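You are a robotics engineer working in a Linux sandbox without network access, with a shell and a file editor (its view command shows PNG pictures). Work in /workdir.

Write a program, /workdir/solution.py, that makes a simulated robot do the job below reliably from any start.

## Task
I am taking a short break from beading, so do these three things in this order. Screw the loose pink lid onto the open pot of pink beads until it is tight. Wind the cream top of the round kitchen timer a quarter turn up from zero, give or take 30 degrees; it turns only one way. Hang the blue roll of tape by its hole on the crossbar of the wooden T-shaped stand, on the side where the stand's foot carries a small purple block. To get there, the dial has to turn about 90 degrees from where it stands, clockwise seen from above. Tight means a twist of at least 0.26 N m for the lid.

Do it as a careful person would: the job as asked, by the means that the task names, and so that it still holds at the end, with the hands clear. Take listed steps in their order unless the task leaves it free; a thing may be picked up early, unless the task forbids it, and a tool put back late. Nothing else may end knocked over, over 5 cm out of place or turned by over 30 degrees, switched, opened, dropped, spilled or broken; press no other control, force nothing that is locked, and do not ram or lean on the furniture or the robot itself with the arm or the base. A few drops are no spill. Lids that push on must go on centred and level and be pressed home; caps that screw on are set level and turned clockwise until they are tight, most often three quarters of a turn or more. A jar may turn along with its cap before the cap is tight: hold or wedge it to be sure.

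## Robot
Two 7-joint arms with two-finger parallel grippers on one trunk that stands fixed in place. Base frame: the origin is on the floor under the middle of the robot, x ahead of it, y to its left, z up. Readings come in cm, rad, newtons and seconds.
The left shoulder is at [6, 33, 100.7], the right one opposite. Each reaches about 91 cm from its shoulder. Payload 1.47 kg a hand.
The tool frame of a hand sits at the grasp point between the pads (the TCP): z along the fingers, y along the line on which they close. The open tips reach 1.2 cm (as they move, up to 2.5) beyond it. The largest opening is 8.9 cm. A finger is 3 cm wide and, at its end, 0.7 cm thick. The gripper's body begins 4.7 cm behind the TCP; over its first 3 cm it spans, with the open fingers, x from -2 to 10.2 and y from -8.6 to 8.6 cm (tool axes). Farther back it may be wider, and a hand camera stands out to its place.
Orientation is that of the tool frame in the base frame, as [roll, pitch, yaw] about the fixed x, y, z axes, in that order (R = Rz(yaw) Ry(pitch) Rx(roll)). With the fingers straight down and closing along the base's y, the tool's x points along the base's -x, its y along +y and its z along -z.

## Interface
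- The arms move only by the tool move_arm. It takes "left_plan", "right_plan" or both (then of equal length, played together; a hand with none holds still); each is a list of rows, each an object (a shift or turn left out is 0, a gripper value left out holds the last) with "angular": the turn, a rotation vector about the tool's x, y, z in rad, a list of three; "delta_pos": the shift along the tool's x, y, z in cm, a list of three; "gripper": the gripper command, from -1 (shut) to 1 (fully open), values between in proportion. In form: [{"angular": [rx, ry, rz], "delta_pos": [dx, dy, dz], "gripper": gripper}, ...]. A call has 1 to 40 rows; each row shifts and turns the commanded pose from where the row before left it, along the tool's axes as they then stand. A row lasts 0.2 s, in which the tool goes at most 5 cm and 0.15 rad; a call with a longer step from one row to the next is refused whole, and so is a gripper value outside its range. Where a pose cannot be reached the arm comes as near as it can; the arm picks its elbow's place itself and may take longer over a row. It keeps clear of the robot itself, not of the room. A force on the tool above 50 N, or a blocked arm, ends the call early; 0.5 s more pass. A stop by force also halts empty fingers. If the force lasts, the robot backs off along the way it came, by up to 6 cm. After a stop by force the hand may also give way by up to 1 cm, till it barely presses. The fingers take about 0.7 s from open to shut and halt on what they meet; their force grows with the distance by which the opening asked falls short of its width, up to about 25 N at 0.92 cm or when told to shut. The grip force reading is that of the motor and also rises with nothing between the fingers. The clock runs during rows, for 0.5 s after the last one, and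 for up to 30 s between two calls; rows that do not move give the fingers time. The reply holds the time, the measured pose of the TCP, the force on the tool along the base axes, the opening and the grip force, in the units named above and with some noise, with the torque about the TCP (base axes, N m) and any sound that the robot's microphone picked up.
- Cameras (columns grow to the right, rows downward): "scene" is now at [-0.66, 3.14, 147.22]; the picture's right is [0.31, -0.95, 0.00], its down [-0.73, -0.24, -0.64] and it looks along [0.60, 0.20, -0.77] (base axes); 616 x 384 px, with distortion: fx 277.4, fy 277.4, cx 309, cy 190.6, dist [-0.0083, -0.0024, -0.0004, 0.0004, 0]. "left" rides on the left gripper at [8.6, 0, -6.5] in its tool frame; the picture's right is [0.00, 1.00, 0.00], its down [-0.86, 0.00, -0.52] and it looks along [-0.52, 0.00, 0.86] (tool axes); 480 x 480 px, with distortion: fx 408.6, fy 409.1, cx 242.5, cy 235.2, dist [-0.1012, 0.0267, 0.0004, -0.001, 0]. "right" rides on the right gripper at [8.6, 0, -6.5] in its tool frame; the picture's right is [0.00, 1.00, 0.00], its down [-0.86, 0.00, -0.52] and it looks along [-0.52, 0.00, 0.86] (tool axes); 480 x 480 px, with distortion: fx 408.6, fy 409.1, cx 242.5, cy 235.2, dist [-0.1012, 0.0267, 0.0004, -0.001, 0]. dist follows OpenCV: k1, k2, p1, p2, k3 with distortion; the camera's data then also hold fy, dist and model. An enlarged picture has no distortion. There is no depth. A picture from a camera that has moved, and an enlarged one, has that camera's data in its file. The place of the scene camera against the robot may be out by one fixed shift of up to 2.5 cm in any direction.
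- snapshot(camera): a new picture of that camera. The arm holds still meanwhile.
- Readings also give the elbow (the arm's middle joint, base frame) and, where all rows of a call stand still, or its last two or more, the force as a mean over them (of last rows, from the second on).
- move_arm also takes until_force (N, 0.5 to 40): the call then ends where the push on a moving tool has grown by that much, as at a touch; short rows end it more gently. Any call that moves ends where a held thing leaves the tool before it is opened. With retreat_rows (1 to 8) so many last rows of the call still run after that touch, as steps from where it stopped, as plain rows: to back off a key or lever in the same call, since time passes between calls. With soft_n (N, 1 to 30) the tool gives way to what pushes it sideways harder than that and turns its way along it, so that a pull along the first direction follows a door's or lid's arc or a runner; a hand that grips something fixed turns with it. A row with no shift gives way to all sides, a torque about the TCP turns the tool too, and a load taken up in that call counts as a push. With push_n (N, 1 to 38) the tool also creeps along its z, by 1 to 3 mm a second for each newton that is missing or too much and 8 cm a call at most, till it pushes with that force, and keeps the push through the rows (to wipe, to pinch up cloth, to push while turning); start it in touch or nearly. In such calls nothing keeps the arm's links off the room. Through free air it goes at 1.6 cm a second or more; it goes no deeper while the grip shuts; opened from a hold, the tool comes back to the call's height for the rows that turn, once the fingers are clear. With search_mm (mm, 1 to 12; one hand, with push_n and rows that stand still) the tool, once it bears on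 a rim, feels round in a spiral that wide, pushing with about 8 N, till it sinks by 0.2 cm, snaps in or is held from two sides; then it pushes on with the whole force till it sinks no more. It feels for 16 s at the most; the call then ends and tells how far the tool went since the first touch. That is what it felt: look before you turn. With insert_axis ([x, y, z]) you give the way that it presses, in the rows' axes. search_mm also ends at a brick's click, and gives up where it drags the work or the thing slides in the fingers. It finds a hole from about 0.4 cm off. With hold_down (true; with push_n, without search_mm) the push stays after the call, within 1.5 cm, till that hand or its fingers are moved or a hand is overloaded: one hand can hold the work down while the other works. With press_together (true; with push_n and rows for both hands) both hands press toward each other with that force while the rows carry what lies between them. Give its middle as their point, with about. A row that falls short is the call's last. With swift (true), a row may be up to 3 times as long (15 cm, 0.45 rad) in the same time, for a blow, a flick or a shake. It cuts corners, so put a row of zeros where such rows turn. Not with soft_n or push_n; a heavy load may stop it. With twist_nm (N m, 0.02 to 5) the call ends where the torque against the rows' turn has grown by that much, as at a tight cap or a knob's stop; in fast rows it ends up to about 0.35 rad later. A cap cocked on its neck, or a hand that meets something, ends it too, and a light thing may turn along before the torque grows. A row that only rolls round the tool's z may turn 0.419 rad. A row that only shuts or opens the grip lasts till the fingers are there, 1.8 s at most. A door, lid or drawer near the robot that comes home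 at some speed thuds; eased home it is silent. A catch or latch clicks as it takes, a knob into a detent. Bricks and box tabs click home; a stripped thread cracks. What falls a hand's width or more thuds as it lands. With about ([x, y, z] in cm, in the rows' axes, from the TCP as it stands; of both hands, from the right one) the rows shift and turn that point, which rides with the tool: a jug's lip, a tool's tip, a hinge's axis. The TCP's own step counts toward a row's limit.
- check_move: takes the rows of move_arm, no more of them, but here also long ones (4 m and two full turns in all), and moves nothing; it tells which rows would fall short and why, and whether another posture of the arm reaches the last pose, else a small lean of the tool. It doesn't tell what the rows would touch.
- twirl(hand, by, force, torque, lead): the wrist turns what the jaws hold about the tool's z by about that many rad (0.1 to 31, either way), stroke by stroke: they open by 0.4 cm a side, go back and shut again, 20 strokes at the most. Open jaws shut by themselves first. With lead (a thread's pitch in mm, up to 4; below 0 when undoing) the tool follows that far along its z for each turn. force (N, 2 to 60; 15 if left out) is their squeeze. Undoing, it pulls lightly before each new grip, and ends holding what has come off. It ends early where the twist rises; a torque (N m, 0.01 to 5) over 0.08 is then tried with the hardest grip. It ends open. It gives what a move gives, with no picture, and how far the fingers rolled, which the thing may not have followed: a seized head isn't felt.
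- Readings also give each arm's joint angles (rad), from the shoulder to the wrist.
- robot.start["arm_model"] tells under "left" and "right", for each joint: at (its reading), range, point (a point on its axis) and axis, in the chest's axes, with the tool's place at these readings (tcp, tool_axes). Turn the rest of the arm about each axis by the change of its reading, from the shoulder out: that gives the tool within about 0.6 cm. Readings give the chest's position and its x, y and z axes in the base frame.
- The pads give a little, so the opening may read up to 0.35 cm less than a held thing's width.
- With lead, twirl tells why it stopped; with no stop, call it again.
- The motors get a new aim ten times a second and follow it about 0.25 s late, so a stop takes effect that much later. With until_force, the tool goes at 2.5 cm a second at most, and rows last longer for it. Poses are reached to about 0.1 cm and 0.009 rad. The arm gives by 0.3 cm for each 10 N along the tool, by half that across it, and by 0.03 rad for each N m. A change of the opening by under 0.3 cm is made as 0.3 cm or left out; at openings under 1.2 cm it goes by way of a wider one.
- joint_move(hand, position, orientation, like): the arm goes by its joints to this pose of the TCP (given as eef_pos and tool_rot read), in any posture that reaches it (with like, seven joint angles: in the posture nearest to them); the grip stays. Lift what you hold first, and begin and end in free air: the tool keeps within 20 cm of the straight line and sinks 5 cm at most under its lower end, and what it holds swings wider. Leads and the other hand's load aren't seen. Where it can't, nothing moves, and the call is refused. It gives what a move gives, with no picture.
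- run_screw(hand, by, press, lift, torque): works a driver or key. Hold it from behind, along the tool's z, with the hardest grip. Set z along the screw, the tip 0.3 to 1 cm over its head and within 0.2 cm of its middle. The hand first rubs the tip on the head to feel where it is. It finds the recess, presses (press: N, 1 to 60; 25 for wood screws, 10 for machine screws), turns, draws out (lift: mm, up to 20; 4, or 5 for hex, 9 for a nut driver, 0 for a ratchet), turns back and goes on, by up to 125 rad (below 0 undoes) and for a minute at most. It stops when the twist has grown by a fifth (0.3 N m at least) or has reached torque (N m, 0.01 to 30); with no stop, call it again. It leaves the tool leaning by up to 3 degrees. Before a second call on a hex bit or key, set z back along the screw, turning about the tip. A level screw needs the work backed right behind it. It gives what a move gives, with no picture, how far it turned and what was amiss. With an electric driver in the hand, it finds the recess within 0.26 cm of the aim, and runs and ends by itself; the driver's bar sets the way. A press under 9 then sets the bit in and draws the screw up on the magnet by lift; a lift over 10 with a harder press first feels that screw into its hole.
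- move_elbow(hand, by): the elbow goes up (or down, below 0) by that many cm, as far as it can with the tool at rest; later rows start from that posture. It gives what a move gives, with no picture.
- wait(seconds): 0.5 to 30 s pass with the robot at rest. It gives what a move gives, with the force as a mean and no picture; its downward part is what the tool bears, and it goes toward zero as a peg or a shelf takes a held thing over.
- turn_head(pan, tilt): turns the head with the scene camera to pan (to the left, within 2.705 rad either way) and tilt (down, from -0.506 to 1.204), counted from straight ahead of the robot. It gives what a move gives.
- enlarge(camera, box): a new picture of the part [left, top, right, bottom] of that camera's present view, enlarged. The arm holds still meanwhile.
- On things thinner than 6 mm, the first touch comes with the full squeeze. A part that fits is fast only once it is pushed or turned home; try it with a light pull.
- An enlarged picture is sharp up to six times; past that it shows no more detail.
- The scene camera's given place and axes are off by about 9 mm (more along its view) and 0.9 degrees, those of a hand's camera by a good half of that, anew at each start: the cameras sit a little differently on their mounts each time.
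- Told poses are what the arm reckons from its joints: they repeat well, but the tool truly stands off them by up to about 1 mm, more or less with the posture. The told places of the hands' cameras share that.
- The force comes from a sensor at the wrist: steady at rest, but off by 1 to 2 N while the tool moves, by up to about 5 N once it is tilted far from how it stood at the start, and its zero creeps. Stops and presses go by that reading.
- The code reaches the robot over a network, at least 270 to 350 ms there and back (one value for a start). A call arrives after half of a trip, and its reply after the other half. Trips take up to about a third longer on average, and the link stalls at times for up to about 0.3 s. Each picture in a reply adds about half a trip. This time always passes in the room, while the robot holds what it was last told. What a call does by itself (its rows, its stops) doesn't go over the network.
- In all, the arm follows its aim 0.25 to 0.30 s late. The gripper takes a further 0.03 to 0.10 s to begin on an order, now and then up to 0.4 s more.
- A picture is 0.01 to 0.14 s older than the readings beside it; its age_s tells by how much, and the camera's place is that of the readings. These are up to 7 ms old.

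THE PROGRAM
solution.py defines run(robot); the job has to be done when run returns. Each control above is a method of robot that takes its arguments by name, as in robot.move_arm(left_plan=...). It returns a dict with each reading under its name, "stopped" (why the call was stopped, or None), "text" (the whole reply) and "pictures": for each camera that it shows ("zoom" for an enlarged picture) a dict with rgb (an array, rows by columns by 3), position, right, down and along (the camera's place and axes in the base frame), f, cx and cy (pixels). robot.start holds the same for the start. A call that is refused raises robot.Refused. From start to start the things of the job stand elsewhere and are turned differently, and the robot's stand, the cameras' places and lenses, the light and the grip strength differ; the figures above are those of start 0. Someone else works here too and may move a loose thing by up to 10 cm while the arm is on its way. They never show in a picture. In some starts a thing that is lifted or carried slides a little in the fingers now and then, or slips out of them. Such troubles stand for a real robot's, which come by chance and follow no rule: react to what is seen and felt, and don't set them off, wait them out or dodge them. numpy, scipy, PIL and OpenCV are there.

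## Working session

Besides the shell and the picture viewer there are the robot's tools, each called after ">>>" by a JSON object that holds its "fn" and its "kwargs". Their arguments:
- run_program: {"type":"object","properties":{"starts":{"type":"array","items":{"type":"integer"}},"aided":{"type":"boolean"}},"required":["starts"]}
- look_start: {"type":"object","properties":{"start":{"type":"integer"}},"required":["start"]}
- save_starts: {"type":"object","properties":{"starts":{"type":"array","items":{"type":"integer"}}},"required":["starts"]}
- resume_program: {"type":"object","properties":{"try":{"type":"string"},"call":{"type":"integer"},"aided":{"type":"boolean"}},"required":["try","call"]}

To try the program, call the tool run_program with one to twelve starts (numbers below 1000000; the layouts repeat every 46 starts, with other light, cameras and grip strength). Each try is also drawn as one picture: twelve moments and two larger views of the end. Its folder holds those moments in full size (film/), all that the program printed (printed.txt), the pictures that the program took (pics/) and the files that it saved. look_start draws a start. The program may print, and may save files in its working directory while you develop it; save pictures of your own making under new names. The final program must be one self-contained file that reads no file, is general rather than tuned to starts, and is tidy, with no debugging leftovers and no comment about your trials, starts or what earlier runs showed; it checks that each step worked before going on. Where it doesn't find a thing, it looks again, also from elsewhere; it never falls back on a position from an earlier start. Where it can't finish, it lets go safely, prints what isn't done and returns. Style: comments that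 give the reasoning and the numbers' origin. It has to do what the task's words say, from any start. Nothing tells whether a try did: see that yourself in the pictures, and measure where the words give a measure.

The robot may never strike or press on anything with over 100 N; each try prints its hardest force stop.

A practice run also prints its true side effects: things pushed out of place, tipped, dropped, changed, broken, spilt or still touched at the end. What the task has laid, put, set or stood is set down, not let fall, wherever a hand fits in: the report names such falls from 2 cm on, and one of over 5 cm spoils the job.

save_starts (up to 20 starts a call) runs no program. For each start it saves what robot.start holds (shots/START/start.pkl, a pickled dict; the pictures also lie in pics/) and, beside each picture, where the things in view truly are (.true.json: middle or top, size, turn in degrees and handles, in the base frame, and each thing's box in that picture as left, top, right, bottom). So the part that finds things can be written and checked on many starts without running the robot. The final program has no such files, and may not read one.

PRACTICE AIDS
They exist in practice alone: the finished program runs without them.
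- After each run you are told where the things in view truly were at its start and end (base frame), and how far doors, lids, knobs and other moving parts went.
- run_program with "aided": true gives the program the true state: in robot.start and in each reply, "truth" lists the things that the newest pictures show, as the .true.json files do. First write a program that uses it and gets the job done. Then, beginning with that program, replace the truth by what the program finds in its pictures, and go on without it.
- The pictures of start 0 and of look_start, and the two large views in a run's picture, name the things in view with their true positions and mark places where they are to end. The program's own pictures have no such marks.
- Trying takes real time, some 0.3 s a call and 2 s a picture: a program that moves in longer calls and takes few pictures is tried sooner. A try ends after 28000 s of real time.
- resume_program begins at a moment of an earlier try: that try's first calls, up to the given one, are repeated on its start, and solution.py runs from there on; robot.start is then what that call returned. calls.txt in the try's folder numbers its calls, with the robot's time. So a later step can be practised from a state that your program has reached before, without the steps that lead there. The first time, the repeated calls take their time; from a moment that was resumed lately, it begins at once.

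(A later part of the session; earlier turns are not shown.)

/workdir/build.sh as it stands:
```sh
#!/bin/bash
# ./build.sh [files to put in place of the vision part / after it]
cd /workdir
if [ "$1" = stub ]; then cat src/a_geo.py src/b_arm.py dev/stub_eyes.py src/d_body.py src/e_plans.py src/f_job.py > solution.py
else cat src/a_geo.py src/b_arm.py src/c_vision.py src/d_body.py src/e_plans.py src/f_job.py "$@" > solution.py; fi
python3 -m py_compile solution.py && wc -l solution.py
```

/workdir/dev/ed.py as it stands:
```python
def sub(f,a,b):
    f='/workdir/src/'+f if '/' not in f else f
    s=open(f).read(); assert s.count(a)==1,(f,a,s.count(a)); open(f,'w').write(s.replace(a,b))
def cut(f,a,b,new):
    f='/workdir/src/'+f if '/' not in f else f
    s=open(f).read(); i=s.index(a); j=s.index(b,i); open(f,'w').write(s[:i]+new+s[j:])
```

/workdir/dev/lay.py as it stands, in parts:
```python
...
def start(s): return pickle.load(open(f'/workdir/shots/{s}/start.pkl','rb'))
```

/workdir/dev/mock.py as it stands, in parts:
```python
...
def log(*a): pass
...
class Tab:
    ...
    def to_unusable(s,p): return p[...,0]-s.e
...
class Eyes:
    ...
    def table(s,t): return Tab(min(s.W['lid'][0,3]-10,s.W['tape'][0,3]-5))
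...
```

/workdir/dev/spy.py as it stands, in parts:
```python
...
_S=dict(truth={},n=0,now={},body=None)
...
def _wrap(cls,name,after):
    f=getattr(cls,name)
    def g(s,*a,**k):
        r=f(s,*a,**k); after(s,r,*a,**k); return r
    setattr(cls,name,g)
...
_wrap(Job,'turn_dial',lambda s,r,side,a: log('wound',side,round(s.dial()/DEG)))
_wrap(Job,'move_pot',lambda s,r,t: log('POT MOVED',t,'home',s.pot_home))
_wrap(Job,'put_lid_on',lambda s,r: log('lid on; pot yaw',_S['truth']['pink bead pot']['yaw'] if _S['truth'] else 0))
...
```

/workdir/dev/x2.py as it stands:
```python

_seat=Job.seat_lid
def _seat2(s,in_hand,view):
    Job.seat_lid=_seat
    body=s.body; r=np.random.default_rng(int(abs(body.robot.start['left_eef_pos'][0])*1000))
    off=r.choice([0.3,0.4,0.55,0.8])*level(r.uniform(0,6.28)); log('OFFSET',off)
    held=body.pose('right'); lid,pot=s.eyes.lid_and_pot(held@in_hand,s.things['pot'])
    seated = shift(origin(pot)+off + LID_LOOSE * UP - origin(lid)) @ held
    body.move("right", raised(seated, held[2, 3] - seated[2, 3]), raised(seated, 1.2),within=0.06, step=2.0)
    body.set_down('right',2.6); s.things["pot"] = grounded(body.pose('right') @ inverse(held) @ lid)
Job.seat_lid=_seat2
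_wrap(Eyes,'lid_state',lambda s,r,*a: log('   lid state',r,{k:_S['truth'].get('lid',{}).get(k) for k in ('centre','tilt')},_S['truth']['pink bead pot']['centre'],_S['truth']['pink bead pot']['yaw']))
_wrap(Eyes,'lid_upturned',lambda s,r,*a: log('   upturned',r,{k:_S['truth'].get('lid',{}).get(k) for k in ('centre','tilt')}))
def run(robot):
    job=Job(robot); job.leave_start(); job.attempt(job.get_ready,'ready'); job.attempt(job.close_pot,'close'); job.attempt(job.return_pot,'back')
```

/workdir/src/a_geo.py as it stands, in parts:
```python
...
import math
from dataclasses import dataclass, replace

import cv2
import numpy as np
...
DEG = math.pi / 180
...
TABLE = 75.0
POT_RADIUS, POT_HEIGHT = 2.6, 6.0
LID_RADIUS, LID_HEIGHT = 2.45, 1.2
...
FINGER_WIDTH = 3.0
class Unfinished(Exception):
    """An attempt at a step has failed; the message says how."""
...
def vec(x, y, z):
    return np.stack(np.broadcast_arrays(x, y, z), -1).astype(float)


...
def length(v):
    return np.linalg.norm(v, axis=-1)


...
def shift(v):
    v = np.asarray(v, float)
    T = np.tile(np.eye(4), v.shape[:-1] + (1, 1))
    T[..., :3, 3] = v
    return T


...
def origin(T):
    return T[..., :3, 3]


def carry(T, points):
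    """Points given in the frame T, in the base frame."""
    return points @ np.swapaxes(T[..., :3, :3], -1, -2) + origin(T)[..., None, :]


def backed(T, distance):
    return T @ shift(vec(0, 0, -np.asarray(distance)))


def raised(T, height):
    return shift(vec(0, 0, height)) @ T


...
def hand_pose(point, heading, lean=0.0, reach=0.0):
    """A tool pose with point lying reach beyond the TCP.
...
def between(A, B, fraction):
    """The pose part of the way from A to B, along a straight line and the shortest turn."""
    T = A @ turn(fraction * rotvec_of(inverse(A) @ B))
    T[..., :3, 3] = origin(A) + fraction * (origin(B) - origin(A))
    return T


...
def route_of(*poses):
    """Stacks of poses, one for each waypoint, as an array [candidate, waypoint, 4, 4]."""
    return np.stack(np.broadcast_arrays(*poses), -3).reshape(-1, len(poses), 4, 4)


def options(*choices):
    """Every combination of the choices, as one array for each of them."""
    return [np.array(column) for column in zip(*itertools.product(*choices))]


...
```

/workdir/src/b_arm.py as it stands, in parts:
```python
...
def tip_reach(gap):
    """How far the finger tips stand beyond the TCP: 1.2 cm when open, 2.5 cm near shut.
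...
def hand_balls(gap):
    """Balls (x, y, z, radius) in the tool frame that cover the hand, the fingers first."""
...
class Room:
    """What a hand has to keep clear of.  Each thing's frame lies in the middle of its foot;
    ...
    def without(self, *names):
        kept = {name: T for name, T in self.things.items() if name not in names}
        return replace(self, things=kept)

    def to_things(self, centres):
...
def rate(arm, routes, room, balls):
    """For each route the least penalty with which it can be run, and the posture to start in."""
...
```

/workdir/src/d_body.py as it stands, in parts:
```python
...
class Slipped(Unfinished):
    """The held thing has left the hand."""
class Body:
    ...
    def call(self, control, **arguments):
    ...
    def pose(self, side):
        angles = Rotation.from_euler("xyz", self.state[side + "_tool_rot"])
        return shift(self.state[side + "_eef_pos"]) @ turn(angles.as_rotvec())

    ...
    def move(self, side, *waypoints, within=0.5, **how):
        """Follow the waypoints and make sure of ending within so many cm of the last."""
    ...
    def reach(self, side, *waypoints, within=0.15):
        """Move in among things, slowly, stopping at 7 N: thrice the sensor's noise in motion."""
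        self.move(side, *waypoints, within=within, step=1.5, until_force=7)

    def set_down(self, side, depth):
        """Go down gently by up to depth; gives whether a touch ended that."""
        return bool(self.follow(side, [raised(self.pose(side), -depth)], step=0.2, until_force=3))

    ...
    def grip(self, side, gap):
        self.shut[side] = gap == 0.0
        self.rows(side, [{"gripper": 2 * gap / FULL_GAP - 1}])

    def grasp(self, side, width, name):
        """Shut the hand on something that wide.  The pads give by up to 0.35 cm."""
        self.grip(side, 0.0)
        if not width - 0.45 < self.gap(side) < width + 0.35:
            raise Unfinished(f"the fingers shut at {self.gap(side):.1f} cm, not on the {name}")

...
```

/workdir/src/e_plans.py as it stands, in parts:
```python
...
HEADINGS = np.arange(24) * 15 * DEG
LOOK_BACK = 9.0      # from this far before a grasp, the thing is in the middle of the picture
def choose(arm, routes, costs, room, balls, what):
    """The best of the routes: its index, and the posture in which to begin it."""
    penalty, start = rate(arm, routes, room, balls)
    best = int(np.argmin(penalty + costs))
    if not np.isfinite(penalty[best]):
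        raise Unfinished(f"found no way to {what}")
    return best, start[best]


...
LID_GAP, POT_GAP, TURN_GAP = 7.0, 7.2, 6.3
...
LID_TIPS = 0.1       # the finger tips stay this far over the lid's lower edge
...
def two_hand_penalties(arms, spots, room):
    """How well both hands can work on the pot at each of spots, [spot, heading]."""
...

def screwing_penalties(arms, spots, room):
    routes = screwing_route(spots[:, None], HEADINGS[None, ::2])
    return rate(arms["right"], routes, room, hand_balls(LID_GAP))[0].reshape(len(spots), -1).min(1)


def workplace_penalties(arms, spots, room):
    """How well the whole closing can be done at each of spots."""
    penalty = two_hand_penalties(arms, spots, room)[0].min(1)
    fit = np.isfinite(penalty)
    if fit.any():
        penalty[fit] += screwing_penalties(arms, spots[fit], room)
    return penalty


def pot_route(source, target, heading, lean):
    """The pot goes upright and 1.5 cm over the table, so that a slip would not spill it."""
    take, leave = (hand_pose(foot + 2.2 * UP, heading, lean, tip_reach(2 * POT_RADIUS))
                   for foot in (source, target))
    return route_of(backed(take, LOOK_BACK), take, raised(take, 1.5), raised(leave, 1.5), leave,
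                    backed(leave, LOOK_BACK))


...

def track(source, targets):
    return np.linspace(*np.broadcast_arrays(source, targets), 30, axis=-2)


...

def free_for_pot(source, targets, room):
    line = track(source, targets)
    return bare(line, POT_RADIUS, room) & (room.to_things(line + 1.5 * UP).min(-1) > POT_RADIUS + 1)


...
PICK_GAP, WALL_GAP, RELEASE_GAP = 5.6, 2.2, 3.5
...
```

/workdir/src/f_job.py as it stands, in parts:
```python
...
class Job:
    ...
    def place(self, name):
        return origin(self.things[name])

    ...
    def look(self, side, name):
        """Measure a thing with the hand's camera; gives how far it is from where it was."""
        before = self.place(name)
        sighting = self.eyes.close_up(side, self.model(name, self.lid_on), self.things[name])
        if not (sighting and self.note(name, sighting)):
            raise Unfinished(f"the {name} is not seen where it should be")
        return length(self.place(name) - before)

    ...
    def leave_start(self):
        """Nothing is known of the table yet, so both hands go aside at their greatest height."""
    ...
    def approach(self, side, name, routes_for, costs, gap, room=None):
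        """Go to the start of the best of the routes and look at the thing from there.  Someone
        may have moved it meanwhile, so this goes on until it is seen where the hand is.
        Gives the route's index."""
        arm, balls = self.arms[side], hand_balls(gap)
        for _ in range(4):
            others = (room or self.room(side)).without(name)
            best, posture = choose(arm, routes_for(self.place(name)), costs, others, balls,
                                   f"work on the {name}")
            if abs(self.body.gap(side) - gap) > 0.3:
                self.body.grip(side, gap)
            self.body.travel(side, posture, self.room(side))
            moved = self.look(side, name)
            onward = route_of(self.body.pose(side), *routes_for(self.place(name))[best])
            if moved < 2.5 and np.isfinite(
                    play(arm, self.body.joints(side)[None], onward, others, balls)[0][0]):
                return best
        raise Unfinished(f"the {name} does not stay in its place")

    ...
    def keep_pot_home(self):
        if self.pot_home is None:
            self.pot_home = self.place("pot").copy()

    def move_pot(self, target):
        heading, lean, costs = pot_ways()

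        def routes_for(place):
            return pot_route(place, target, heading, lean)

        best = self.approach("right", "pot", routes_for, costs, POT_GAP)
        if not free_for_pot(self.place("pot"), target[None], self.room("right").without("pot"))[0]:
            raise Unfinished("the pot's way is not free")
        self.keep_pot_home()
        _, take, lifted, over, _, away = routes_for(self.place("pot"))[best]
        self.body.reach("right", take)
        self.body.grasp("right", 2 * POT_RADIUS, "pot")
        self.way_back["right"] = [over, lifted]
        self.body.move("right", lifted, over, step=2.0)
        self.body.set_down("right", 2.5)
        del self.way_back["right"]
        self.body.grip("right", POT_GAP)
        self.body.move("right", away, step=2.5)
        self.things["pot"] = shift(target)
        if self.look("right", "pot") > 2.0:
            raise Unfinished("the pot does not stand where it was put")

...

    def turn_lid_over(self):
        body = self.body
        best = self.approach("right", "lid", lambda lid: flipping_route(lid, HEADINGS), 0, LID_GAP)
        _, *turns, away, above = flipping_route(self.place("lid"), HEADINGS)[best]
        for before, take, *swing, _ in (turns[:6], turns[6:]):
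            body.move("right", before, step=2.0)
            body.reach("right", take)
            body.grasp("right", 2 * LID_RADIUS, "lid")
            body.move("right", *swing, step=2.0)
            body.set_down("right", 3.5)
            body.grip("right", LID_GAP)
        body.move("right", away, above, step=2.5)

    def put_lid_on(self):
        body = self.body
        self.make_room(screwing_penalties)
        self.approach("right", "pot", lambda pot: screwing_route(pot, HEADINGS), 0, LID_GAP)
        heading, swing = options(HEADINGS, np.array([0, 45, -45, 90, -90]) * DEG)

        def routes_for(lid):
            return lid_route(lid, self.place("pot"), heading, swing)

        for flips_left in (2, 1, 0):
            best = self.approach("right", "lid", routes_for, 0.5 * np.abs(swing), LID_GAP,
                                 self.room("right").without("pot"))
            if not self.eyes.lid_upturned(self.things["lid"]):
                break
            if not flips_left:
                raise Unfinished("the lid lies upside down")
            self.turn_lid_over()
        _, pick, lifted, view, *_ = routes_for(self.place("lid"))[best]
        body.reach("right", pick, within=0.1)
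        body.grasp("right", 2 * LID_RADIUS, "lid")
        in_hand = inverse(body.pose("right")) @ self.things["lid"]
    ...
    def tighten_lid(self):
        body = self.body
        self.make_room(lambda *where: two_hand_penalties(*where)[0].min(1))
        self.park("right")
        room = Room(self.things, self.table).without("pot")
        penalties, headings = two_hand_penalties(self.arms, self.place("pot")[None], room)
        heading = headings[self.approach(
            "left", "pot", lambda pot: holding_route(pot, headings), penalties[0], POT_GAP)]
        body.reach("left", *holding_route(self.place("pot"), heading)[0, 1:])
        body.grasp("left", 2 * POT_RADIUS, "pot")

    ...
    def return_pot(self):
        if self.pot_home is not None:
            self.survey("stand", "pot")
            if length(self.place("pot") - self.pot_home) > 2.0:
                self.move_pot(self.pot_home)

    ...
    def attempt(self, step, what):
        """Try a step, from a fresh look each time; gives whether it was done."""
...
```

>>> {"fn": "run_program", "kwargs": {"starts": [58,53,33,104,99,79], "aided": true}}

```text
start 58: the program ran to its end; ended at 292 s after 175 calls; force stops 0; side effects: none; picture: runs/031_start58/film.png
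truly, at the start (base frame, cm): pink bead pot middle [53.8, -4.1, 78.0], turned 89.0 degrees; dial middle [58.1, -16.8, 79.8], turned to 0.0 degrees (shut 0.0, open 355.0); masking tape middle [56.2, 44.4, 76.2], turned 150.0 degrees; stand's bar top [78.4, 14.8, 92.8], turned -34.0 degrees; bracelet stand middle [74.3, 17.6, 85.1], turned -34.0 degrees; kitchen timer middle [58.1, -16.8, 76.7], turned -136.0 degrees; lid middle [53.0, -30.0, 75.6], turned -90.0 degrees; loom base middle [77.6, 17.4, 76.8], turned -34.0 degrees; C-clip middle [74.7, 32.9, 75.1], turned -27.0 degrees
truly, at the end (base frame, cm): pink bead pot middle [55.2, -2.7, 78.0], turned -44.0 degrees; dial middle [58.1, -16.8, 79.8], turned to 0.0 degrees (shut 0.0, open 355.0); masking tape middle [56.2, 44.4, 76.2], turned 150.0 degrees; stand's bar top [78.4, 14.8, 92.8], turned -34.0 degrees
truly, parts that move: dial turns from 0 (shut) to 355 (open) degrees: 0 at the start, 0 to 0 on the way, 0 at the end; tool drawer slides from 0 (shut) to 280 (open) mm: 0 at the start, 0 to 0 on the way, 0 at the end; kitchen scale tare button slides from 0 (shut) to 2 (open) mm: -0 at the start, -0 to -0 on the way, -0 at the end; band drawer slides from 0 (shut) to 280 (open) mm: 0 at the start, 0 to 0 on the way, 0 at the end
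While trying to close: the lid is askew.

start 53: the program ran to its end; ended at 258 s after 184 calls; force stops 0; side effects: none; picture: runs/031_start53/film.png
truly, at the start (base frame, cm): pink bead pot middle [54.7, -14.2, 78.0], turned -120.0 degrees; dial middle [72.0, -9.7, 79.8], turned to 0.0 degrees (shut 0.0, open 355.0); masking tape middle [59.1, 27.7, 76.2], turned -68.0 degrees; stand's bar top [65.5, 5.2, 92.8], turned -36.0 degrees; lid middle [53.0, -25.0, 75.6], turned -90.0 degrees; bracelet stand middle [61.4, 8.1, 85.1], turned -36.0 degrees; loose blue loom band middle [69.4, -17.2, 75.1]; loose blue loom band middle [69.9, -21.0, 75.1]; loom base middle [64.7, 7.8, 76.8], turned -36.0 degrees; loose blue loom band middle [71.7, -21.1, 75.1]; loose blue loom band middle [71.8, -16.9, 75.2]; loose blue loom band middle [71.5, -15.0, 75.1]
truly, at the end (base frame, cm): pink bead pot middle [54.1, -13.7, 78.0], turned 103.0 degrees; dial middle [72.0, -9.7, 79.8], turned to 0.0 degrees (shut 0.0, open 355.0); masking tape middle [59.1, 27.7, 76.2], turned -68.0 degrees; stand's bar top [65.5, 5.2, 92.8], turned -36.0 degrees; lid middle [62.1, -18.4, 75.6], turned -13.0 degrees; loose blue loom band middle [69.4, -17.2, 75.1]; loose blue loom band middle [69.9, -21.0, 75.1]; loose blue loom band middle [71.8, -16.9, 75.2]; loose blue loom band middle [71.5, -15.0, 75.1]; loose blue loom band middle [71.7, -21.1, 75.1]; loose blue loom band middle [72.5, -18.8, 75.1]; kitchen timer middle [72.0, -9.7, 76.7], turned 63.0 degrees; tool drawer middle [59.2, -23.0, 65.1], slid to 0.0 (shut 0.0, open 28.0); loom hook middle [78.8, 0.8, 75.3], turned 48.0 degrees; sorting bowl middle [75.0, -40.0, 76.9], turned -90.0 degrees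; bracelet stand middle [61.4, 8.1, 85.1], turned -36.0 degrees
truly, parts that move: dial turns from 0 (shut) to 355 (open) degrees: 0 at the start, 0 to 0 on the way, 0 at the end; tool drawer slides from 0 (shut) to 280 (open) mm: 0 at the start, 0 to 0 on the way, 0 at the end; band drawer slides from 0 (shut) to 280 (open) mm: 0 at the start, 0 to 0 on the way, 0 at the end; band box lid turns from 0 (shut) to 115 (open) degrees: 115 at the start, 115 to 115 on the way, 115 at the end
While trying to close: the lid is off.
While trying to close: found no way to work on the lid.
While trying to close: found no way to work on the lid.
While trying to close: found no way to work on the lid.
While trying to close: found no way to work on the lid.
While trying to close: found no way to work on the lid.
While trying to close: found no way to work on the lid.
While trying to close: found no way to work on the lid.

start 33: the program ran to its end; ended at 269 s after 166 calls; force stops 0; side effects: none; picture: runs/031_start33/film.png
truly, at the start (base frame, cm): pink bead pot middle [54.6, -13.9, 78.0], turned -2.0 degrees; dial middle [74.1, -34.4, 79.8], turned to 0.0 degrees (shut 0.0, open 355.0); masking tape middle [62.6, 30.2, 76.2], turned -102.0 degrees; stand's bar top [61.1, 11.4, 92.8], turned -164.0 degrees; lid middle [58.0, -30.0, 75.6], turned -90.0 degrees; bracelet stand middle [65.9, 12.8, 85.1], turned -164.0 degrees; loom base middle [63.6, 10.4, 76.8], turned -164.0 degrees
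truly, at the end (base frame, cm): pink bead pot middle [55.5, -14.5, 78.0], turned -151.0 degrees; dial middle [74.1, -34.4, 79.8], turned to 0.0 degrees (shut 0.0, open 355.0); masking tape middle [62.6, 30.2, 76.2], turned -102.0 degrees; stand's bar top [61.1, 11.4, 92.8], turned -164.0 degrees
truly, parts that move: dial turns from 0 (shut) to 355 (open) degrees: 0 at the start, 0 to 0 on the way, 0 at the end; tool drawer slides from 0 (shut) to 280 (open) mm: 0 at the start, 0 to 0 on the way, 0 at the end; band drawer slides from 0 (shut) to 280 (open) mm: 0 at the start, 0 to 0 on the way, 0 at the end
While trying to close: the lid is askew.
While setting down: it slipped from the fingers.

start 104: the program ran to its end; ended at 252 s after 184 calls; force stops 0; side effects: none; picture: runs/031_start104/film.png
truly, at the start (base frame, cm): pink bead pot middle [53.8, -4.1, 78.0], turned 89.0 degrees; dial middle [58.1, -16.8, 79.8], turned to 0.0 degrees (shut 0.0, open 355.0); masking tape middle [56.2, 44.4, 76.2], turned 150.0 degrees; stand's bar top [78.4, 14.8, 92.8], turned -34.0 degrees; kitchen timer middle [58.1, -16.8, 76.7], turned -136.0 degrees; lid middle [53.0, -30.0, 75.6], turned -90.0 degrees; loose blue loom band middle [69.4, -22.1, 75.1]; loose blue loom band middle [71.5, -20.0, 75.1]; loose blue loom band middle [69.9, -26.0, 75.1]; loose blue loom band middle [71.8, -21.9, 75.2]; loose blue loom band middle [72.5, -23.8, 75.1]; loose blue loom band middle [73.1, -22.9, 75.1]; loose blue loom band middle [71.7, -26.1, 75.1]
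truly, at the end (base frame, cm): pink bead pot middle [55.5, -3.2, 78.0], turned -46.0 degrees; dial middle [58.1, -16.8, 79.8], turned to 0.0 degrees (shut 0.0, open 355.0); masking tape middle [56.2, 44.4, 76.2], turned 150.0 degrees; stand's bar top [78.4, 14.8, 92.8], turned -34.0 degrees; lid middle [52.4, -10.0, 75.6], turned 166.0 degrees; kitchen timer middle [58.1, -16.8, 76.7], turned -136.0 degrees; loose blue loom band middle [69.4, -22.1, 75.1]; loose blue loom band middle [71.5, -20.0, 75.1]; loose blue loom band middle [71.8, -21.9, 75.2]; loose blue loom band middle [69.9, -26.0, 75.1]; loose blue loom band middle [73.1, -22.9, 75.1]; loose blue loom band middle [72.5, -23.8, 75.1]; loose blue loom band middle [71.7, -26.1, 75.1]; loom hook middle [78.8, -4.2, 75.3], turned 48.0 degrees; tool drawer middle [59.2, -28.0, 65.1], slid to 0.0 (shut 0.0, open 28.0); loose pink loom band middle [77.9, -22.9, 75.1]
truly, parts that move: dial turns from 0 (shut) to 355 (open) degrees: 0 at the start, 0 to 0 on the way, 0 at the end; tool drawer slides from 0 (shut) to 280 (open) mm: 0 at the start, 0 to 0 on the way, 0 at the end; kitchen scale tare button slides from 0 (shut) to 2 (open) mm: -0 at the start, -0 to -0 on the way, -0 at the end; band drawer slides from 0 (shut) to 280 (open) mm: 0 at the start, 0 to 0 on the way, 0 at the end
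While trying to close: the lid is off.
While trying to close: found no way to work on the lid.
While trying to close: found no way to work on the lid.
While trying to close: found no way to work on the lid.
While trying to close: found no way to work on the lid.
While trying to close: found no way to work on the lid.
While trying to close: found no way to work on the lid.
While trying to close: found no way to work on the lid.

start 99: the program ran to its end; ended at 225 s after 178 calls; force stops 0; side effects: none; picture: runs/031_start99/film.png
truly, at the start (base frame, cm): pink bead pot middle [54.7, -14.2, 78.0], turned -120.0 degrees; dial middle [72.0, -9.7, 79.8], turned to 0.0 degrees (shut 0.0, open 355.0); masking tape middle [59.1, 27.7, 76.2], turned -68.0 degrees; stand's bar top [65.5, 5.2, 92.8], turned -36.0 degrees; bracelet stand middle [61.4, 8.1, 85.1], turned -36.0 degrees; lid middle [53.0, -25.0, 75.6], turned -90.0 degrees; loom base middle [64.7, 7.8, 76.8], turned -36.0 degrees; loose blue loom band middle [69.4, -17.2, 75.1]; loose blue loom band middle [69.9, -21.0, 75.1]; loose blue loom band middle [71.7, -21.1, 75.1]; loose blue loom band middle [71.8, -16.9, 75.2]; loose blue loom band middle [71.5, -15.0, 75.1]; loose blue loom band middle [72.5, -18.8, 75.1]; tool drawer middle [59.2, -23.0, 65.1], slid to 0.0 (shut 0.0, open 28.0)
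truly, at the end (base frame, cm): pink bead pot middle [54.6, -12.3, 78.0], turned 104.0 degrees; dial middle [72.0, -9.7, 79.8], turned to 0.0 degrees (shut 0.0, open 355.0); masking tape middle [59.1, 27.7, 76.2], turned -68.0 degrees; stand's bar top [65.5, 5.2, 92.8], turned -36.0 degrees; lid middle [58.7, -18.3, 75.6], turned -84.0 degrees; loose blue loom band middle [69.4, -17.2, 75.1]; loose blue loom band middle [69.9, -21.0, 75.1]; loose blue loom band middle [71.8, -16.9, 75.2]; loose blue loom band middle [71.7, -21.1, 75.1]; loose blue loom band middle [72.5, -18.8, 75.1]; loose blue loom band middle [73.1, -17.9, 75.1]; kitchen timer middle [72.0, -9.7, 76.7], turned 63.0 degrees; tool drawer middle [59.2, -23.0, 65.1], slid to 0.0 (shut 0.0, open 28.0); loose pink loom band middle [79.7, -13.7, 75.2]; snapped band middle [80.2, -24.7, 75.1]; loose pink loom band middle [80.7, -12.7, 75.1]
truly, parts that move: dial turns from 0 (shut) to 355 (open) degrees: 0 at the start, 0 to 0 on the way, 0 at the end; tool drawer slides from 0 (shut) to 280 (open) mm: 0 at the start, 0 to 0 on the way, 0 at the end; band drawer slides from 0 (shut) to 280 (open) mm: 0 at the start, 0 to 0 on the way, 0 at the end
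While trying to close: the lid is off.
While trying to close: found no way to work on the lid.
While trying to close: found no way to work on the lid.
While trying to close: found no way to work on the lid.
While trying to close: found no way to work on the lid.
While trying to close: found no way to work on the lid.
While trying to close: found no way to work on the lid.
While trying to close: found no way to work on the lid.

start 79: the program ran to its end; ended at 260 s after 186 calls; force stops 0; side effects: none; picture: runs/031_start79/film.png
truly, at the start (base frame, cm): pink bead pot middle [54.6, -13.9, 78.0], turned -2.0 degrees; dial middle [74.1, -34.4, 79.8], turned to 0.0 degrees (shut 0.0, open 355.0); masking tape middle [62.6, 30.2, 76.2], turned -102.0 degrees; stand's bar top [61.1, 11.4, 92.8], turned -164.0 degrees; bracelet stand middle [65.9, 12.8, 85.1], turned -164.0 degrees; loom base middle [63.6, 10.4, 76.8], turned -164.0 degrees; lid middle [58.0, -30.0, 75.6], turned -90.0 degrees
truly, at the end (base frame, cm): pink bead pot middle [53.4, -14.3, 78.0], turned -139.0 degrees; dial middle [74.1, -34.4, 79.8], turned to 0.0 degrees (shut 0.0, open 355.0); masking tape middle [62.6, 30.2, 76.2], turned -102.0 degrees; stand's bar top [61.1, 11.4, 92.8], turned -164.0 degrees; lid middle [61.3, -10.9, 75.6], turned 109.0 degrees; loom base middle [63.6, 10.4, 76.8], turned -164.0 degrees; bracelet stand middle [65.9, 12.8, 85.1], turned -164.0 degrees; loom hook middle [83.8, -4.2, 75.3], turned 48.0 degrees; tool drawer middle [64.2, -28.0, 65.1], slid to 0.0 (shut 0.0, open 28.0); kitchen timer middle [74.1, -34.4, 76.7], turned 170.0 degrees; sorting bowl middle [80.0, -45.0, 76.9], turned -90.0 degrees; peg loom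 middle [96.0, 11.7, 76.1], turned 81.0 degrees
truly, parts that move: dial turns from 0 (shut) to 355 (open) degrees: 0 at the start, 0 to 0 on the way, 0 at the end; tool drawer slides from 0 (shut) to 280 (open) mm: 0 at the start, 0 to 0 on the way, 0 at the end; kitchen scale tare button slides from 0 (shut) to 2 (open) mm: -0 at the start, -0 to -0 on the way, -0 at the end; band drawer slides from 0 (shut) to 280 (open) mm: 0 at the start, 0 to 0 on the way, 0 at the end
While trying to close: the lid is off.
While trying to close: found no way to work on the lid.
While trying to close: found no way to work on the lid.
While trying to close: found no way to work on the lid.
While trying to close: found no way to work on the lid.
While trying to close: found no way to work on the lid.
While trying to close: found no way to work on the lid.
While trying to close: found no way to work on the lid.
```

```bash
cd /workdir; python3 - <<'E'
import sys; sys.path.insert(0,'dev')
from ed import *
sub('e_plans.py','''    penalty, start = rate(arm, routes, room, balls)
    best = int(np.argmin(penalty + costs))
    if not np.isfinite(penalty[best]):''','''    penalty, start = rate(arm, routes, room, balls)
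    best = int(np.argmin(penalty + costs))
    if not np.isfinite(penalty + costs)[best]:''')
cut('e_plans.py','def screwing_penalties','def workplace_penalties','''def one_hand_penalties(route, arms, spots, room):
    routes = route(spots[:, None], HEADINGS[None, ::2])
    return rate(arms["right"], routes, room, hand_balls(LID_GAP))[0].reshape(len(spots), -1).min(1)


screwing_penalties = partial(one_hand_penalties, screwing_route)
flipping_penalties = partial(one_hand_penalties, flipping_route)


''')
sub('a_geo.py','from dataclasses import dataclass, replace\n','from dataclasses import dataclass, replace\nfrom functools import partial\n')
cut('e_plans.py','def pot_route','def track','''# For moving the pot or the lid: its width, and how high over its foot the finger tips take it.
GRIPS = {"pot": (2 * POT_RADIUS, 2.2), "lid": (2 * LID_RADIUS, LID_TIPS)}


def moving_route(name, source, target, heading, lean):
    """The thing goes upright and 1.5 cm over the table, so that a slip would not spill it."""
    width, tips = GRIPS[name]
    tips = np.maximum(tips, 0.1 + FINGER_WIDTH / 2 * np.abs(np.sin(lean)))
    take, leave = (hand_pose(foot + vec(0, 0, tips), heading, lean, tip_reach(width))
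                   for foot in (source, target))
    return route_of(backed(take, LOOK_BACK), take, raised(take, 1.5), raised(leave, 1.5), leave,
                    backed(leave, LOOK_BACK))


''')
sub('e_plans.py','def free_for_pot(','def free_way(')
cut('f_job.py','    def move_pot','    def turn_lid_over','''    def move_thing(self, name, target):
        body = self.body
        heading, lean = options(HEADINGS, np.array([0, -15, 15, -30]) * DEG)

        def routes_for(place):
            return moving_route(name, place, target, heading, lean)

        best = self.approach("right", name, routes_for, 2 * np.abs(lean), POT_GAP)
        if not free_way(self.place(name), target[None], self.room("right").without(name))[0]:
            raise Unfinished(f"the {name}'s way is not free")
        if name == "pot":
            self.keep_pot_home()
        _, take, lifted, over, _, away = routes_for(self.place(name))[best]
        body.reach("right", take)
        body.grasp("right", GRIPS[name][0], name)
        self.way_back["right"] = [over, lifted]
        body.move("right", lifted, over, step=2.0)
        body.set_down("right", 2.5)
        del self.way_back["right"]
        body.grip("right", POT_GAP)
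        body.move("right", away, step=2.5)
        self.things[name] = shift(target)
        if self.look("right", name) > 2.0:
            raise Unfinished(f"the {name} does not stand where it was put")

    def make_room(self, name, next_work, all_work):
        """Move the pot or the lid to the nearest spot that is good for all the work on it, unless
        the next can be done where it stands.  Both are given as the penalties of spots."""
        room, source = Room(self.things, self.table).without(name), self.place(name)
        staying = next_work(self.arms, source[None], room.without("lid"))[0]
        if staying < 3.0:
            return
        spots = vec(*options(np.arange(30, 72, 2.5), np.arange(-46, 14, 2.5)), TABLE)
        spots = spots[self.table.to_unusable(spots) > POT_RADIUS + 2.5]
        spots = spots[room.to_things(spots) > POT_RADIUS + 3.0]
        spots = spots[free_way(source, spots, room)]
        spots = spots[np.argsort(length(spots - source))]
        costs = np.full(len(spots), np.inf)
        for first in range(0, len(spots), 40):
            some = spots[first:first + 40]
            costs[first:first + 40] = (all_work(self.arms, some, room.without("lid"))
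                                       + 0.1 * length(some - source))
            if costs.min() < 1.5 + 0.1 * length(some[-1] - source):
                break
        if len(spots) and costs.min() < staying:
            self.move_thing(name, spots[np.argmin(costs)])
        elif not np.isfinite(staying):
            raise Unfinished(f"there is no place where the hands can work on the {name}")

''')
sub('f_job.py','''    def turn_lid_over(self):
        body = self.body
''','''    def turn_lid_over(self):
        body = self.body
        self.make_room("lid", flipping_penalties, flipping_penalties)
''')
sub('f_job.py','self.make_room(screwing_penalties)','self.make_room("pot", screwing_penalties, workplace_penalties)')
sub('f_job.py','self.make_room(lambda *where: two_hand_penalties(*where)[0].min(1))','self.make_room("pot", lambda *where: two_hand_penalties(*where)[0].min(1),\n                       workplace_penalties)')
sub('f_job.py','self.move_pot(self.pot_home)','self.move_thing("pot", self.pot_home)')
sub('f_job.py','''        for flips_left in (2, 1, 0):
            best = self.approach("right", "lid", routes_for, 0.5 * np.abs(swing), LID_GAP,
                                 self.room("right").without("pot"))
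''','''        def costs_for(lid):     # the pot is in the way only until the lid has been lifted
            room = self.room("right").without("lid")
            return 0.5 * np.abs(swing) + rate(self.arms["right"], routes_for(lid)[:, :3], room,
                                              hand_balls(LID_GAP))[0]

        for flips_left in (2, 1, 0):
            best = self.approach("right", "lid", routes_for, costs_for, LID_GAP,
                                 self.room("right").without("pot"))
''')
sub('f_job.py','''            best, posture = choose(arm, routes_for(self.place(name)), costs, others, balls,
                                   f"work on the {name}")
''','''            cost = costs(self.place(name)) if callable(costs) else costs
            best, posture = choose(arm, routes_for(self.place(name)), cost, others, balls,
                                   f"work on the {name}")
''')
sub('/workdir/dev/spy.py',"_wrap(Job,'move_pot',lambda s,r,t: log('POT MOVED',t,'home',s.pot_home))","_wrap(Job,'move_thing',lambda s,r,n,t: log(n.upper(),'MOVED',t,'home',s.pot_home))")
E
grep -n "free_way" -A3 src/e_plans.py; ./build.sh dev/spy.py dev/x2.py; python3 dev/mock.py "range(0,3)"
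```

```text
154:def free_way(source, targets, room):
155-    line = track(source, targets)
156-    return bare(line, POT_RADIUS, room) & (room.to_things(line + 1.5 * UP).min(-1) > POT_RADIUS + 1)
157-
2046 solution.py
0 223s jm40 cpu17 [] All is done. ['lift 2.5 n3 high 6 t7'] 
1 245s jm39 cpu22 [[67.0, -12.0], [57.0, -14.0]] All is done. ['lift 2.5 n3 high 11 t7'] 
2 242s jm37 cpu24 [[38.0, -14.0], [43.0, -21.0]] All is done. ['lift 2.5 n3 high 8 t9'] 
```

>>> {"fn": "run_program", "kwargs": {"starts": [53,104,99,79], "aided": true}}

```text
start 53: the program ran to its end; ended at 327 s after 190 calls; force stops 0; side effects: none; picture: runs/032_start53/film.png
truly, at the start (base frame, cm): pink bead pot middle [54.7, -14.2, 78.0], turned -120.0 degrees; dial middle [72.0, -9.7, 79.8], turned to 0.0 degrees (shut 0.0, open 355.0); masking tape middle [59.1, 27.7, 76.2], turned -68.0 degrees; stand's bar top [65.5, 5.2, 92.8], turned -36.0 degrees; lid middle [53.0, -25.0, 75.6], turned -90.0 degrees; bracelet stand middle [61.4, 8.1, 85.1], turned -36.0 degrees; loose blue loom band middle [69.4, -17.2, 75.1]; loose blue loom band middle [69.9, -21.0, 75.1]; loom base middle [64.7, 7.8, 76.8], turned -36.0 degrees; loose blue loom band middle [71.7, -21.1, 75.1]; loose blue loom band middle [71.8, -16.9, 75.2]; loose blue loom band middle [71.5, -15.0, 75.1]
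truly, at the end (base frame, cm): pink bead pot middle [54.6, -13.4, 78.0], turned 90.0 degrees; dial middle [72.0, -9.7, 79.8], turned to 0.0 degrees (shut 0.0, open 355.0); masking tape middle [59.1, 27.7, 76.2], turned -68.0 degrees; stand's bar top [65.5, 5.2, 92.8], turned -36.0 degrees; lid middle [54.6, -13.4, 80.8], turned 33.0 degrees; bracelet stand middle [61.4, 8.1, 85.1], turned -36.0 degrees; loose blue loom band middle [69.4, -17.2, 75.1]; tool drawer middle [59.2, -23.0, 65.1], slid to 0.0 (shut 0.0, open 28.0); kitchen timer middle [72.0, -9.7, 76.7], turned 63.0 degrees; loose blue loom band middle [71.5, -15.0, 75.1]; loom base middle [64.7, 7.8, 76.8], turned -36.0 degrees; loose blue loom band middle [69.9, -21.0, 75.1]; loose blue loom band middle [71.8, -16.9, 75.2]; loose blue loom band middle [72.5, -18.8, 75.1]; loose blue loom band middle [71.7, -21.1, 75.1]; loose blue loom band middle [73.1, -17.9, 75.1]
truly, parts that move: dial turns from 0 (shut) to 355 (open) degrees: 0 at the start, 0 to 0 on the way, 0 at the end; tool drawer slides from 0 (shut) to 280 (open) mm: 0 at the start, 0 to 0 on the way, 0 at the end; band drawer slides from 0 (shut) to 280 (open) mm: 0 at the start, 0 to 0 on the way, 0 at the end; band box lid turns from 0 (shut) to 115 (open) degrees: 115 at the start, 115 to 115 on the way, 115 at the end
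While trying to close: the lid is off.

start 104: the program ran to its end; ended at 314 s after 183 calls; force stops 0; side effects: none; picture: runs/032_start104/film.png
truly, at the start (base frame, cm): pink bead pot middle [53.8, -4.1, 78.0], turned 89.0 degrees; dial middle [58.1, -16.8, 79.8], turned to 0.0 degrees (shut 0.0, open 355.0); masking tape middle [56.2, 44.4, 76.2], turned 150.0 degrees; stand's bar top [78.4, 14.8, 92.8], turned -34.0 degrees; kitchen timer middle [58.1, -16.8, 76.7], turned -136.0 degrees; lid middle [53.0, -30.0, 75.6], turned -90.0 degrees; loose blue loom band middle [69.4, -22.1, 75.1]; loose blue loom band middle [71.5, -20.0, 75.1]; loose blue loom band middle [69.9, -26.0, 75.1]; loose blue loom band middle [71.8, -21.9, 75.2]; loose blue loom band middle [72.5, -23.8, 75.1]; loose blue loom band middle [73.1, -22.9, 75.1]; loose blue loom band middle [71.7, -26.1, 75.1]
truly, at the end (base frame, cm): pink bead pot middle [55.8, -3.7, 78.0], turned -51.0 degrees; dial middle [58.1, -16.8, 79.8], turned to 0.0 degrees (shut 0.0, open 355.0); masking tape middle [56.2, 44.4, 76.2], turned 150.0 degrees; stand's bar top [78.4, 14.8, 92.8], turned -34.0 degrees; lid middle [55.8, -3.7, 80.8], turned 57.0 degrees; bracelet stand middle [74.3, 17.6, 85.1], turned -34.0 degrees; kitchen timer middle [58.1, -16.8, 76.7], turned -136.0 degrees; loom hook middle [78.8, -4.2, 75.3], turned 48.0 degrees; loose blue loom band middle [71.5, -20.0, 75.1]; loose blue loom band middle [69.4, -22.1, 75.1]; loose blue loom band middle [71.8, -21.9, 75.2]; C-clip middle [76.3, 30.5, 75.1], turned -46.0 degrees; C-clip middle [74.7, 32.9, 75.1], turned -27.0 degrees; loose blue loom band middle [73.1, -22.9, 75.1]; unfinished fishtail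 bracelet middle [88.4, -2.1, 75.4]; loose blue loom band middle [72.5, -23.8, 75.1]
truly, parts that move: dial turns from 0 (shut) to 355 (open) degrees: 0 at the start, 0 to 0 on the way, 0 at the end; tool drawer slides from 0 (shut) to 280 (open) mm: 0 at the start, 0 to 0 on the way, 0 at the end; kitchen scale tare button slides from 0 (shut) to 2 (open) mm: -0 at the start, -0 to -0 on the way, -0 at the end; band drawer slides from 0 (shut) to 280 (open) mm: 0 at the start, 0 to 0 on the way, 0 at the end
While trying to close: the lid is off.

start 99: the program ran to its end; ended at 406 s after 223 calls; force stops 0; side effects: none; picture: runs/032_start99/film.png
truly, at the start (base frame, cm): pink bead pot middle [54.7, -14.2, 78.0], turned -120.0 degrees; dial middle [72.0, -9.7, 79.8], turned to 0.0 degrees (shut 0.0, open 355.0); masking tape middle [59.1, 27.7, 76.2], turned -68.0 degrees; stand's bar top [65.5, 5.2, 92.8], turned -36.0 degrees; bracelet stand middle [61.4, 8.1, 85.1], turned -36.0 degrees; lid middle [53.0, -25.0, 75.6], turned -90.0 degrees; loom base middle [64.7, 7.8, 76.8], turned -36.0 degrees; loose blue loom band middle [69.4, -17.2, 75.1]; loose blue loom band middle [69.9, -21.0, 75.1]; loose blue loom band middle [71.7, -21.1, 75.1]; loose blue loom band middle [71.8, -16.9, 75.2]; loose blue loom band middle [71.5, -15.0, 75.1]; loose blue loom band middle [72.5, -18.8, 75.1]; tool drawer middle [59.2, -23.0, 65.1], slid to 0.0 (shut 0.0, open 28.0)
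truly, at the end (base frame, cm): pink bead pot middle [54.7, -11.8, 78.0], turned 91.0 degrees; dial middle [72.0, -9.7, 79.8], turned to 0.0 degrees (shut 0.0, open 355.0); masking tape middle [59.1, 27.7, 76.2], turned -68.0 degrees; stand's bar top [65.5, 5.2, 92.8], turned -36.0 degrees; lid middle [54.7, -11.8, 80.8], turned 120.0 degrees; bracelet stand middle [61.4, 8.1, 85.1], turned -36.0 degrees; loom base middle [64.7, 7.8, 76.8], turned -36.0 degrees; loose blue loom band middle [69.4, -17.2, 75.1]; tool drawer middle [59.2, -23.0, 65.1], slid to 0.0 (shut 0.0, open 28.0); kitchen timer middle [72.0, -9.7, 76.7], turned 63.0 degrees; loose blue loom band middle [71.5, -15.0, 75.1]; loose blue loom band middle [69.9, -21.0, 75.1]; loose blue loom band middle [71.8, -16.9, 75.2]; loose blue loom band middle [72.5, -18.8, 75.1]; loose blue loom band middle [71.7, -21.1, 75.1]; loose blue loom band middle [73.1, -17.9, 75.1]
truly, parts that move: dial turns from 0 (shut) to 355 (open) degrees: 0 at the start, 0 to 0 on the way, 0 at the end; tool drawer slides from 0 (shut) to 280 (open) mm: 0 at the start, 0 to 0 on the way, 0 at the end; band drawer slides from 0 (shut) to 280 (open) mm: 0 at the start, 0 to 0 on the way, 0 at the end
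While trying to close: the lid is off.

start 79: the program ran to its end; ended at 318 s after 185 calls; force stops 0; side effects: none; picture: runs/032_start79/film.png
truly, at the start (base frame, cm): pink bead pot middle [54.6, -13.9, 78.0], turned -2.0 degrees; dial middle [74.1, -34.4, 79.8], turned to 0.0 degrees (shut 0.0, open 355.0); masking tape middle [62.6, 30.2, 76.2], turned -102.0 degrees; stand's bar top [61.1, 11.4, 92.8], turned -164.0 degrees; bracelet stand middle [65.9, 12.8, 85.1], turned -164.0 degrees; loom base middle [63.6, 10.4, 76.8], turned -164.0 degrees; lid middle [58.0, -30.0, 75.6], turned -90.0 degrees
truly, at the end (base frame, cm): pink bead pot middle [53.7, -14.6, 78.0], turned -146.0 degrees; dial middle [74.1, -34.4, 79.8], turned to 0.0 degrees (shut 0.0, open 355.0); masking tape middle [62.6, 30.2, 76.2], turned -102.0 degrees; stand's bar top [61.1, 11.4, 92.8], turned -164.0 degrees; lid middle [53.7, -14.6, 80.8], turned -98.0 degrees; loom base middle [63.6, 10.4, 76.8], turned -164.0 degrees; bracelet stand middle [65.9, 12.8, 85.1], turned -164.0 degrees; tool drawer middle [64.2, -28.0, 65.1], slid to 0.0 (shut 0.0, open 28.0); loose blue loom band middle [74.4, -22.1, 75.1]; loose blue loom band middle [76.5, -20.0, 75.1]; loose blue loom band middle [76.8, -21.9, 75.2]; loose blue loom band middle [74.9, -26.0, 75.1]; loose blue loom band middle [77.5, -23.8, 75.1]; loose blue loom band middle [78.1, -22.9, 75.1]; loose blue loom band middle [76.7, -26.1, 75.1]; kitchen timer middle [74.1, -34.4, 76.7], turned 170.0 degrees
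truly, parts that move: dial turns from 0 (shut) to 355 (open) degrees: 0 at the start, 0 to 0 on the way, 0 at the end; tool drawer slides from 0 (shut) to 280 (open) mm: 0 at the start, 0 to 0 on the way, 0 at the end; kitchen scale tare button slides from 0 (shut) to 2 (open) mm: -0 at the start, -0 to -0 on the way, -0 at the end; band drawer slides from 0 (shut) to 280 (open) mm: 0 at the start, 0 to 0 on the way, 0 at the end
While trying to close: the lid is off.
```

```bash
cd /workdir
for s in 53 99; do grep -v 'scene' runs/032_start$s/log.txt | sed -n '/OFFSET/,/lid on/p' | cut -c1-150 | grep -v stop; echo; done
```

```text
 110 OFFSET [-0.56  0.57  0.  ]
 110 held 77 lid 0.98 slid [ 0.03 -0.08 -0.09] tipped 0.1 err [ 0.18 -0.1  -0.09] tilt 0.6 true 1
 110   see 77 right pot 0.99 [ 0.2  -0.11] moved 0.0 
 116   at right [ 54.33 -13.55  83.42] {'until_force': 3}
 122   at right [ 54.8  -13.85  83.39] {'push_n': 14}
 126   see 86 right pot 1.00 [ 0.2  -0.06] moved 0.1 
 126    lid state off {'centre': [63.9, -15.9, 75.6], 'tilt': 180} [54.0, -13.6, 78.0] 103.0
 126 PRINT While trying to close: the lid is off.
 142   see 98 right pot 0.98 [ 0.19 -0.08] moved 0.2 
 148   see 101 right lid 1.00 [ 0.22 -0.09] moved 0.2 
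 148    upturned True {'centre': [63.9, -15.9, 75.6], 'tilt': 180}
 152   see 104 right lid 1.00 [ 0.25 -0.1 ] moved 0.0 
 160 grasp right lid 4.92 27.7
 165   at right [ 62.51 -31.05  77.41] {'until_force': 3}
 168   see 111 right lid 0.98 [ 0.16 -0.1 ] moved 0.1 
 168 LID MOVED [ 62.5 -31.   75. ] home None
 175   see 114 right lid 1.00 [ 0.18 -0.08] moved 0.0 
 183 grasp right lid 4.89 28.1
 189   at right [ 62.46 -33.31  77.79] {'until_force': 3}
 197 grasp right lid 4.89 27.5
 205   at right [ 62.48 -31.72  77.77] {'until_force': 3}
 216   see 131 right lid 1.00 [-38.89  20.18] moved 0.3 
 216    upturned False {'centre': [101.5, -51.5, 80.7], 'tilt': 0}
 225 grasp right lid 4.89 27.4
 227 held 137 lid 1.00 slid [-0.05 -0.15 -0.12] tipped 0.1 err [ 0.04 -0.08 -0.1 ] tilt 0.6 true 1
 227   see 137 right pot 0.98 [ 0.17 -0.08] moved 0.0 
 234   at right [ 54.28 -13.56  82.88] {'until_force': 3}
 239   at right [ 54.51 -13.63  82.71] {'push_n': 14}
 244   see 146 right pot 0.27 [ 0.16 -0.09] moved 0.6 
 244   see 146 right closed_pot 1.00 [ 0.17 -0.07] moved 0.6 
 244    lid state on {'centre': [54.6, -13.5, 80.9], 'tilt': 0} [54.6, -13.5, 78.0] 90.0
 244   see 147 right closed_pot 1.00 [ 0.17 -0.08] moved 0.6 
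 244 lid on; pot yaw 90.0

 108 OFFSET [0.07 0.8  0.  ]
 108 held 76 lid 0.98 slid [ 0.07  0.04 -0.04] tipped 0.2 err [ 0.01  0.16 -0.06] tilt 0.2 true 0
 108   see 76 right pot 1.00 [0.01 0.14] moved 0.0 
 112   at right [ 54.68 -13.28  83.41] {'until_force': 3}
 118   at right [ 55.17 -13.01  83.33] {'push_n': 14}
 121   see 82 right pot 1.00 [0.04 0.01] moved 1.2 
 121    lid state off {'centre': [60.5, -19.6, 75.6], 'tilt': 180} [54.5, -12.1, 78.0] 105.0
 121 PRINT While trying to close: the lid is off.
 137   see 94 right pot 1.00 [-0.01  0.07] moved 0.2 
 145   see 97 right lid 1.00 [0.01 0.14] moved 0.1 
 145    upturned True {'centre': [60.5, -19.6, 75.6], 'tilt': 180}
 153   see 101 right lid 1.00 [0.01 0.1 ] moved 0.0 
 160 grasp right lid 4.92 27.4
 164   at right [ 57.51 -28.57  77.41] {'until_force': 3}
 168   see 108 right lid 1.00 [-0.04  0.09] moved 0.1 
 168 LID MOVED [ 57.5 -28.5  75. ] home None
 172   see 111 right lid 1.00 [-0.    0.14] moved 0.1 
 179 grasp right lid 4.92 27.5
 185   at right [ 56.52 -30.42  77.86] {'until_force': 3}
 196 grasp right lid 4.53 27.7
 204   at right [ 57.23 -29.03  77.68] {'until_force': 3}
 215   see 129 right lid 1.00 [-0.07  0.17] moved 5.0 
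 218   see 131 right lid 1.00 [-0.03  0.19] moved 0.0 
 218    upturned True {'centre': [60.0, -24.2, 75.6], 'tilt': 180}
 231   see 136 right lid 1.00 [-0.05  0.15] moved 0.0 
 238 grasp right lid 4.88 27.7
 242   at right [ 57.5  -28.47  77.37] {'until_force': 3}
 245   see 143 right lid 1.00 [-0.01  0.12] moved 0.0 
 245 LID MOVED [ 57.5 -28.5  75. ] home None
 253   see 147 right lid 1.00 [0.01 0.17] moved 0.1 
 260 grasp right lid 4.88 28.1
 266   at right [ 56.41 -30.4   77.91] {'until_force': 3}
 273 grasp right lid 4.85 27.9
 281   at right [ 57.15 -29.12  77.93] {'until_force': 3}
 291   see 163 right lid 1.00 [-0.09  0.18] moved 0.3 
 291    upturned False {'centre': [57.4, -28.8, 75.6], 'tilt': 0}
 298 grasp right lid 4.92 28.3
 301 held 168 lid 0.97 slid [ 0.13  0.13 -0.02] tipped 0.1 err [ 0.04  0.15 -0.03] tilt 0.3 true 0
 301   see 168 right pot 1.00 [-0.01  0.1 ] moved 0.0 
 308   at right [ 54.44 -12.07  82.86] {'until_force': 3}
 314   at right [ 54.79 -11.8   82.67] {'push_n': 14}
 317   see 176 right pot 0.27 [0.07 0.14] moved 0.4 
 317   see 176 right closed_pot 1.00 [0.04 0.14] moved 0.4 
 317    lid state on {'centre': [54.7, -11.8, 80.9], 'tilt': 0} [54.7, -11.8, 78.0] 99.0
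 317   see 177 right closed_pot 1.00 [0.04 0.13] moved 0.4 
 317 lid on; pot yaw 99.0
```

```bash
cd /workdir; cat > dev/x3.py <<'E'

_put=Job.put_tape_on_bar
def _put2(s,plan):
    Job.put_tape_on_bar=_put
    r=np.random.default_rng(int(abs(s.body.robot.start['left_eef_pos'][0])*1000)); f=r.choice([0,0,0.3,0.6])
    if f: s.body.move('left',between(plan.carry[-1],plan.carry[-2],f))
    log('DROP at',f,origin(s.body.pose('left')))
    s.body.grip('left',PICK_GAP); s.body.call('wait',seconds=1)
    raise Slipped('dropped on purpose')
Job.put_tape_on_bar=_put2
_wrap(Job,'survey',lambda s,r,*a: log('   tape truth',{k:_S['truth'].get('masking tape',{}).get(k) for k in ('centre','tilt')}))
def run(robot):
    job=Job(robot); job.leave_start(); job.attempt(job.get_ready,'ready'); job.rings_at=2000; job.attempt(job.hang_tape,'hang')
E
./build.sh dev/spy.py dev/x3.py
```

```text
2044 solution.py
```

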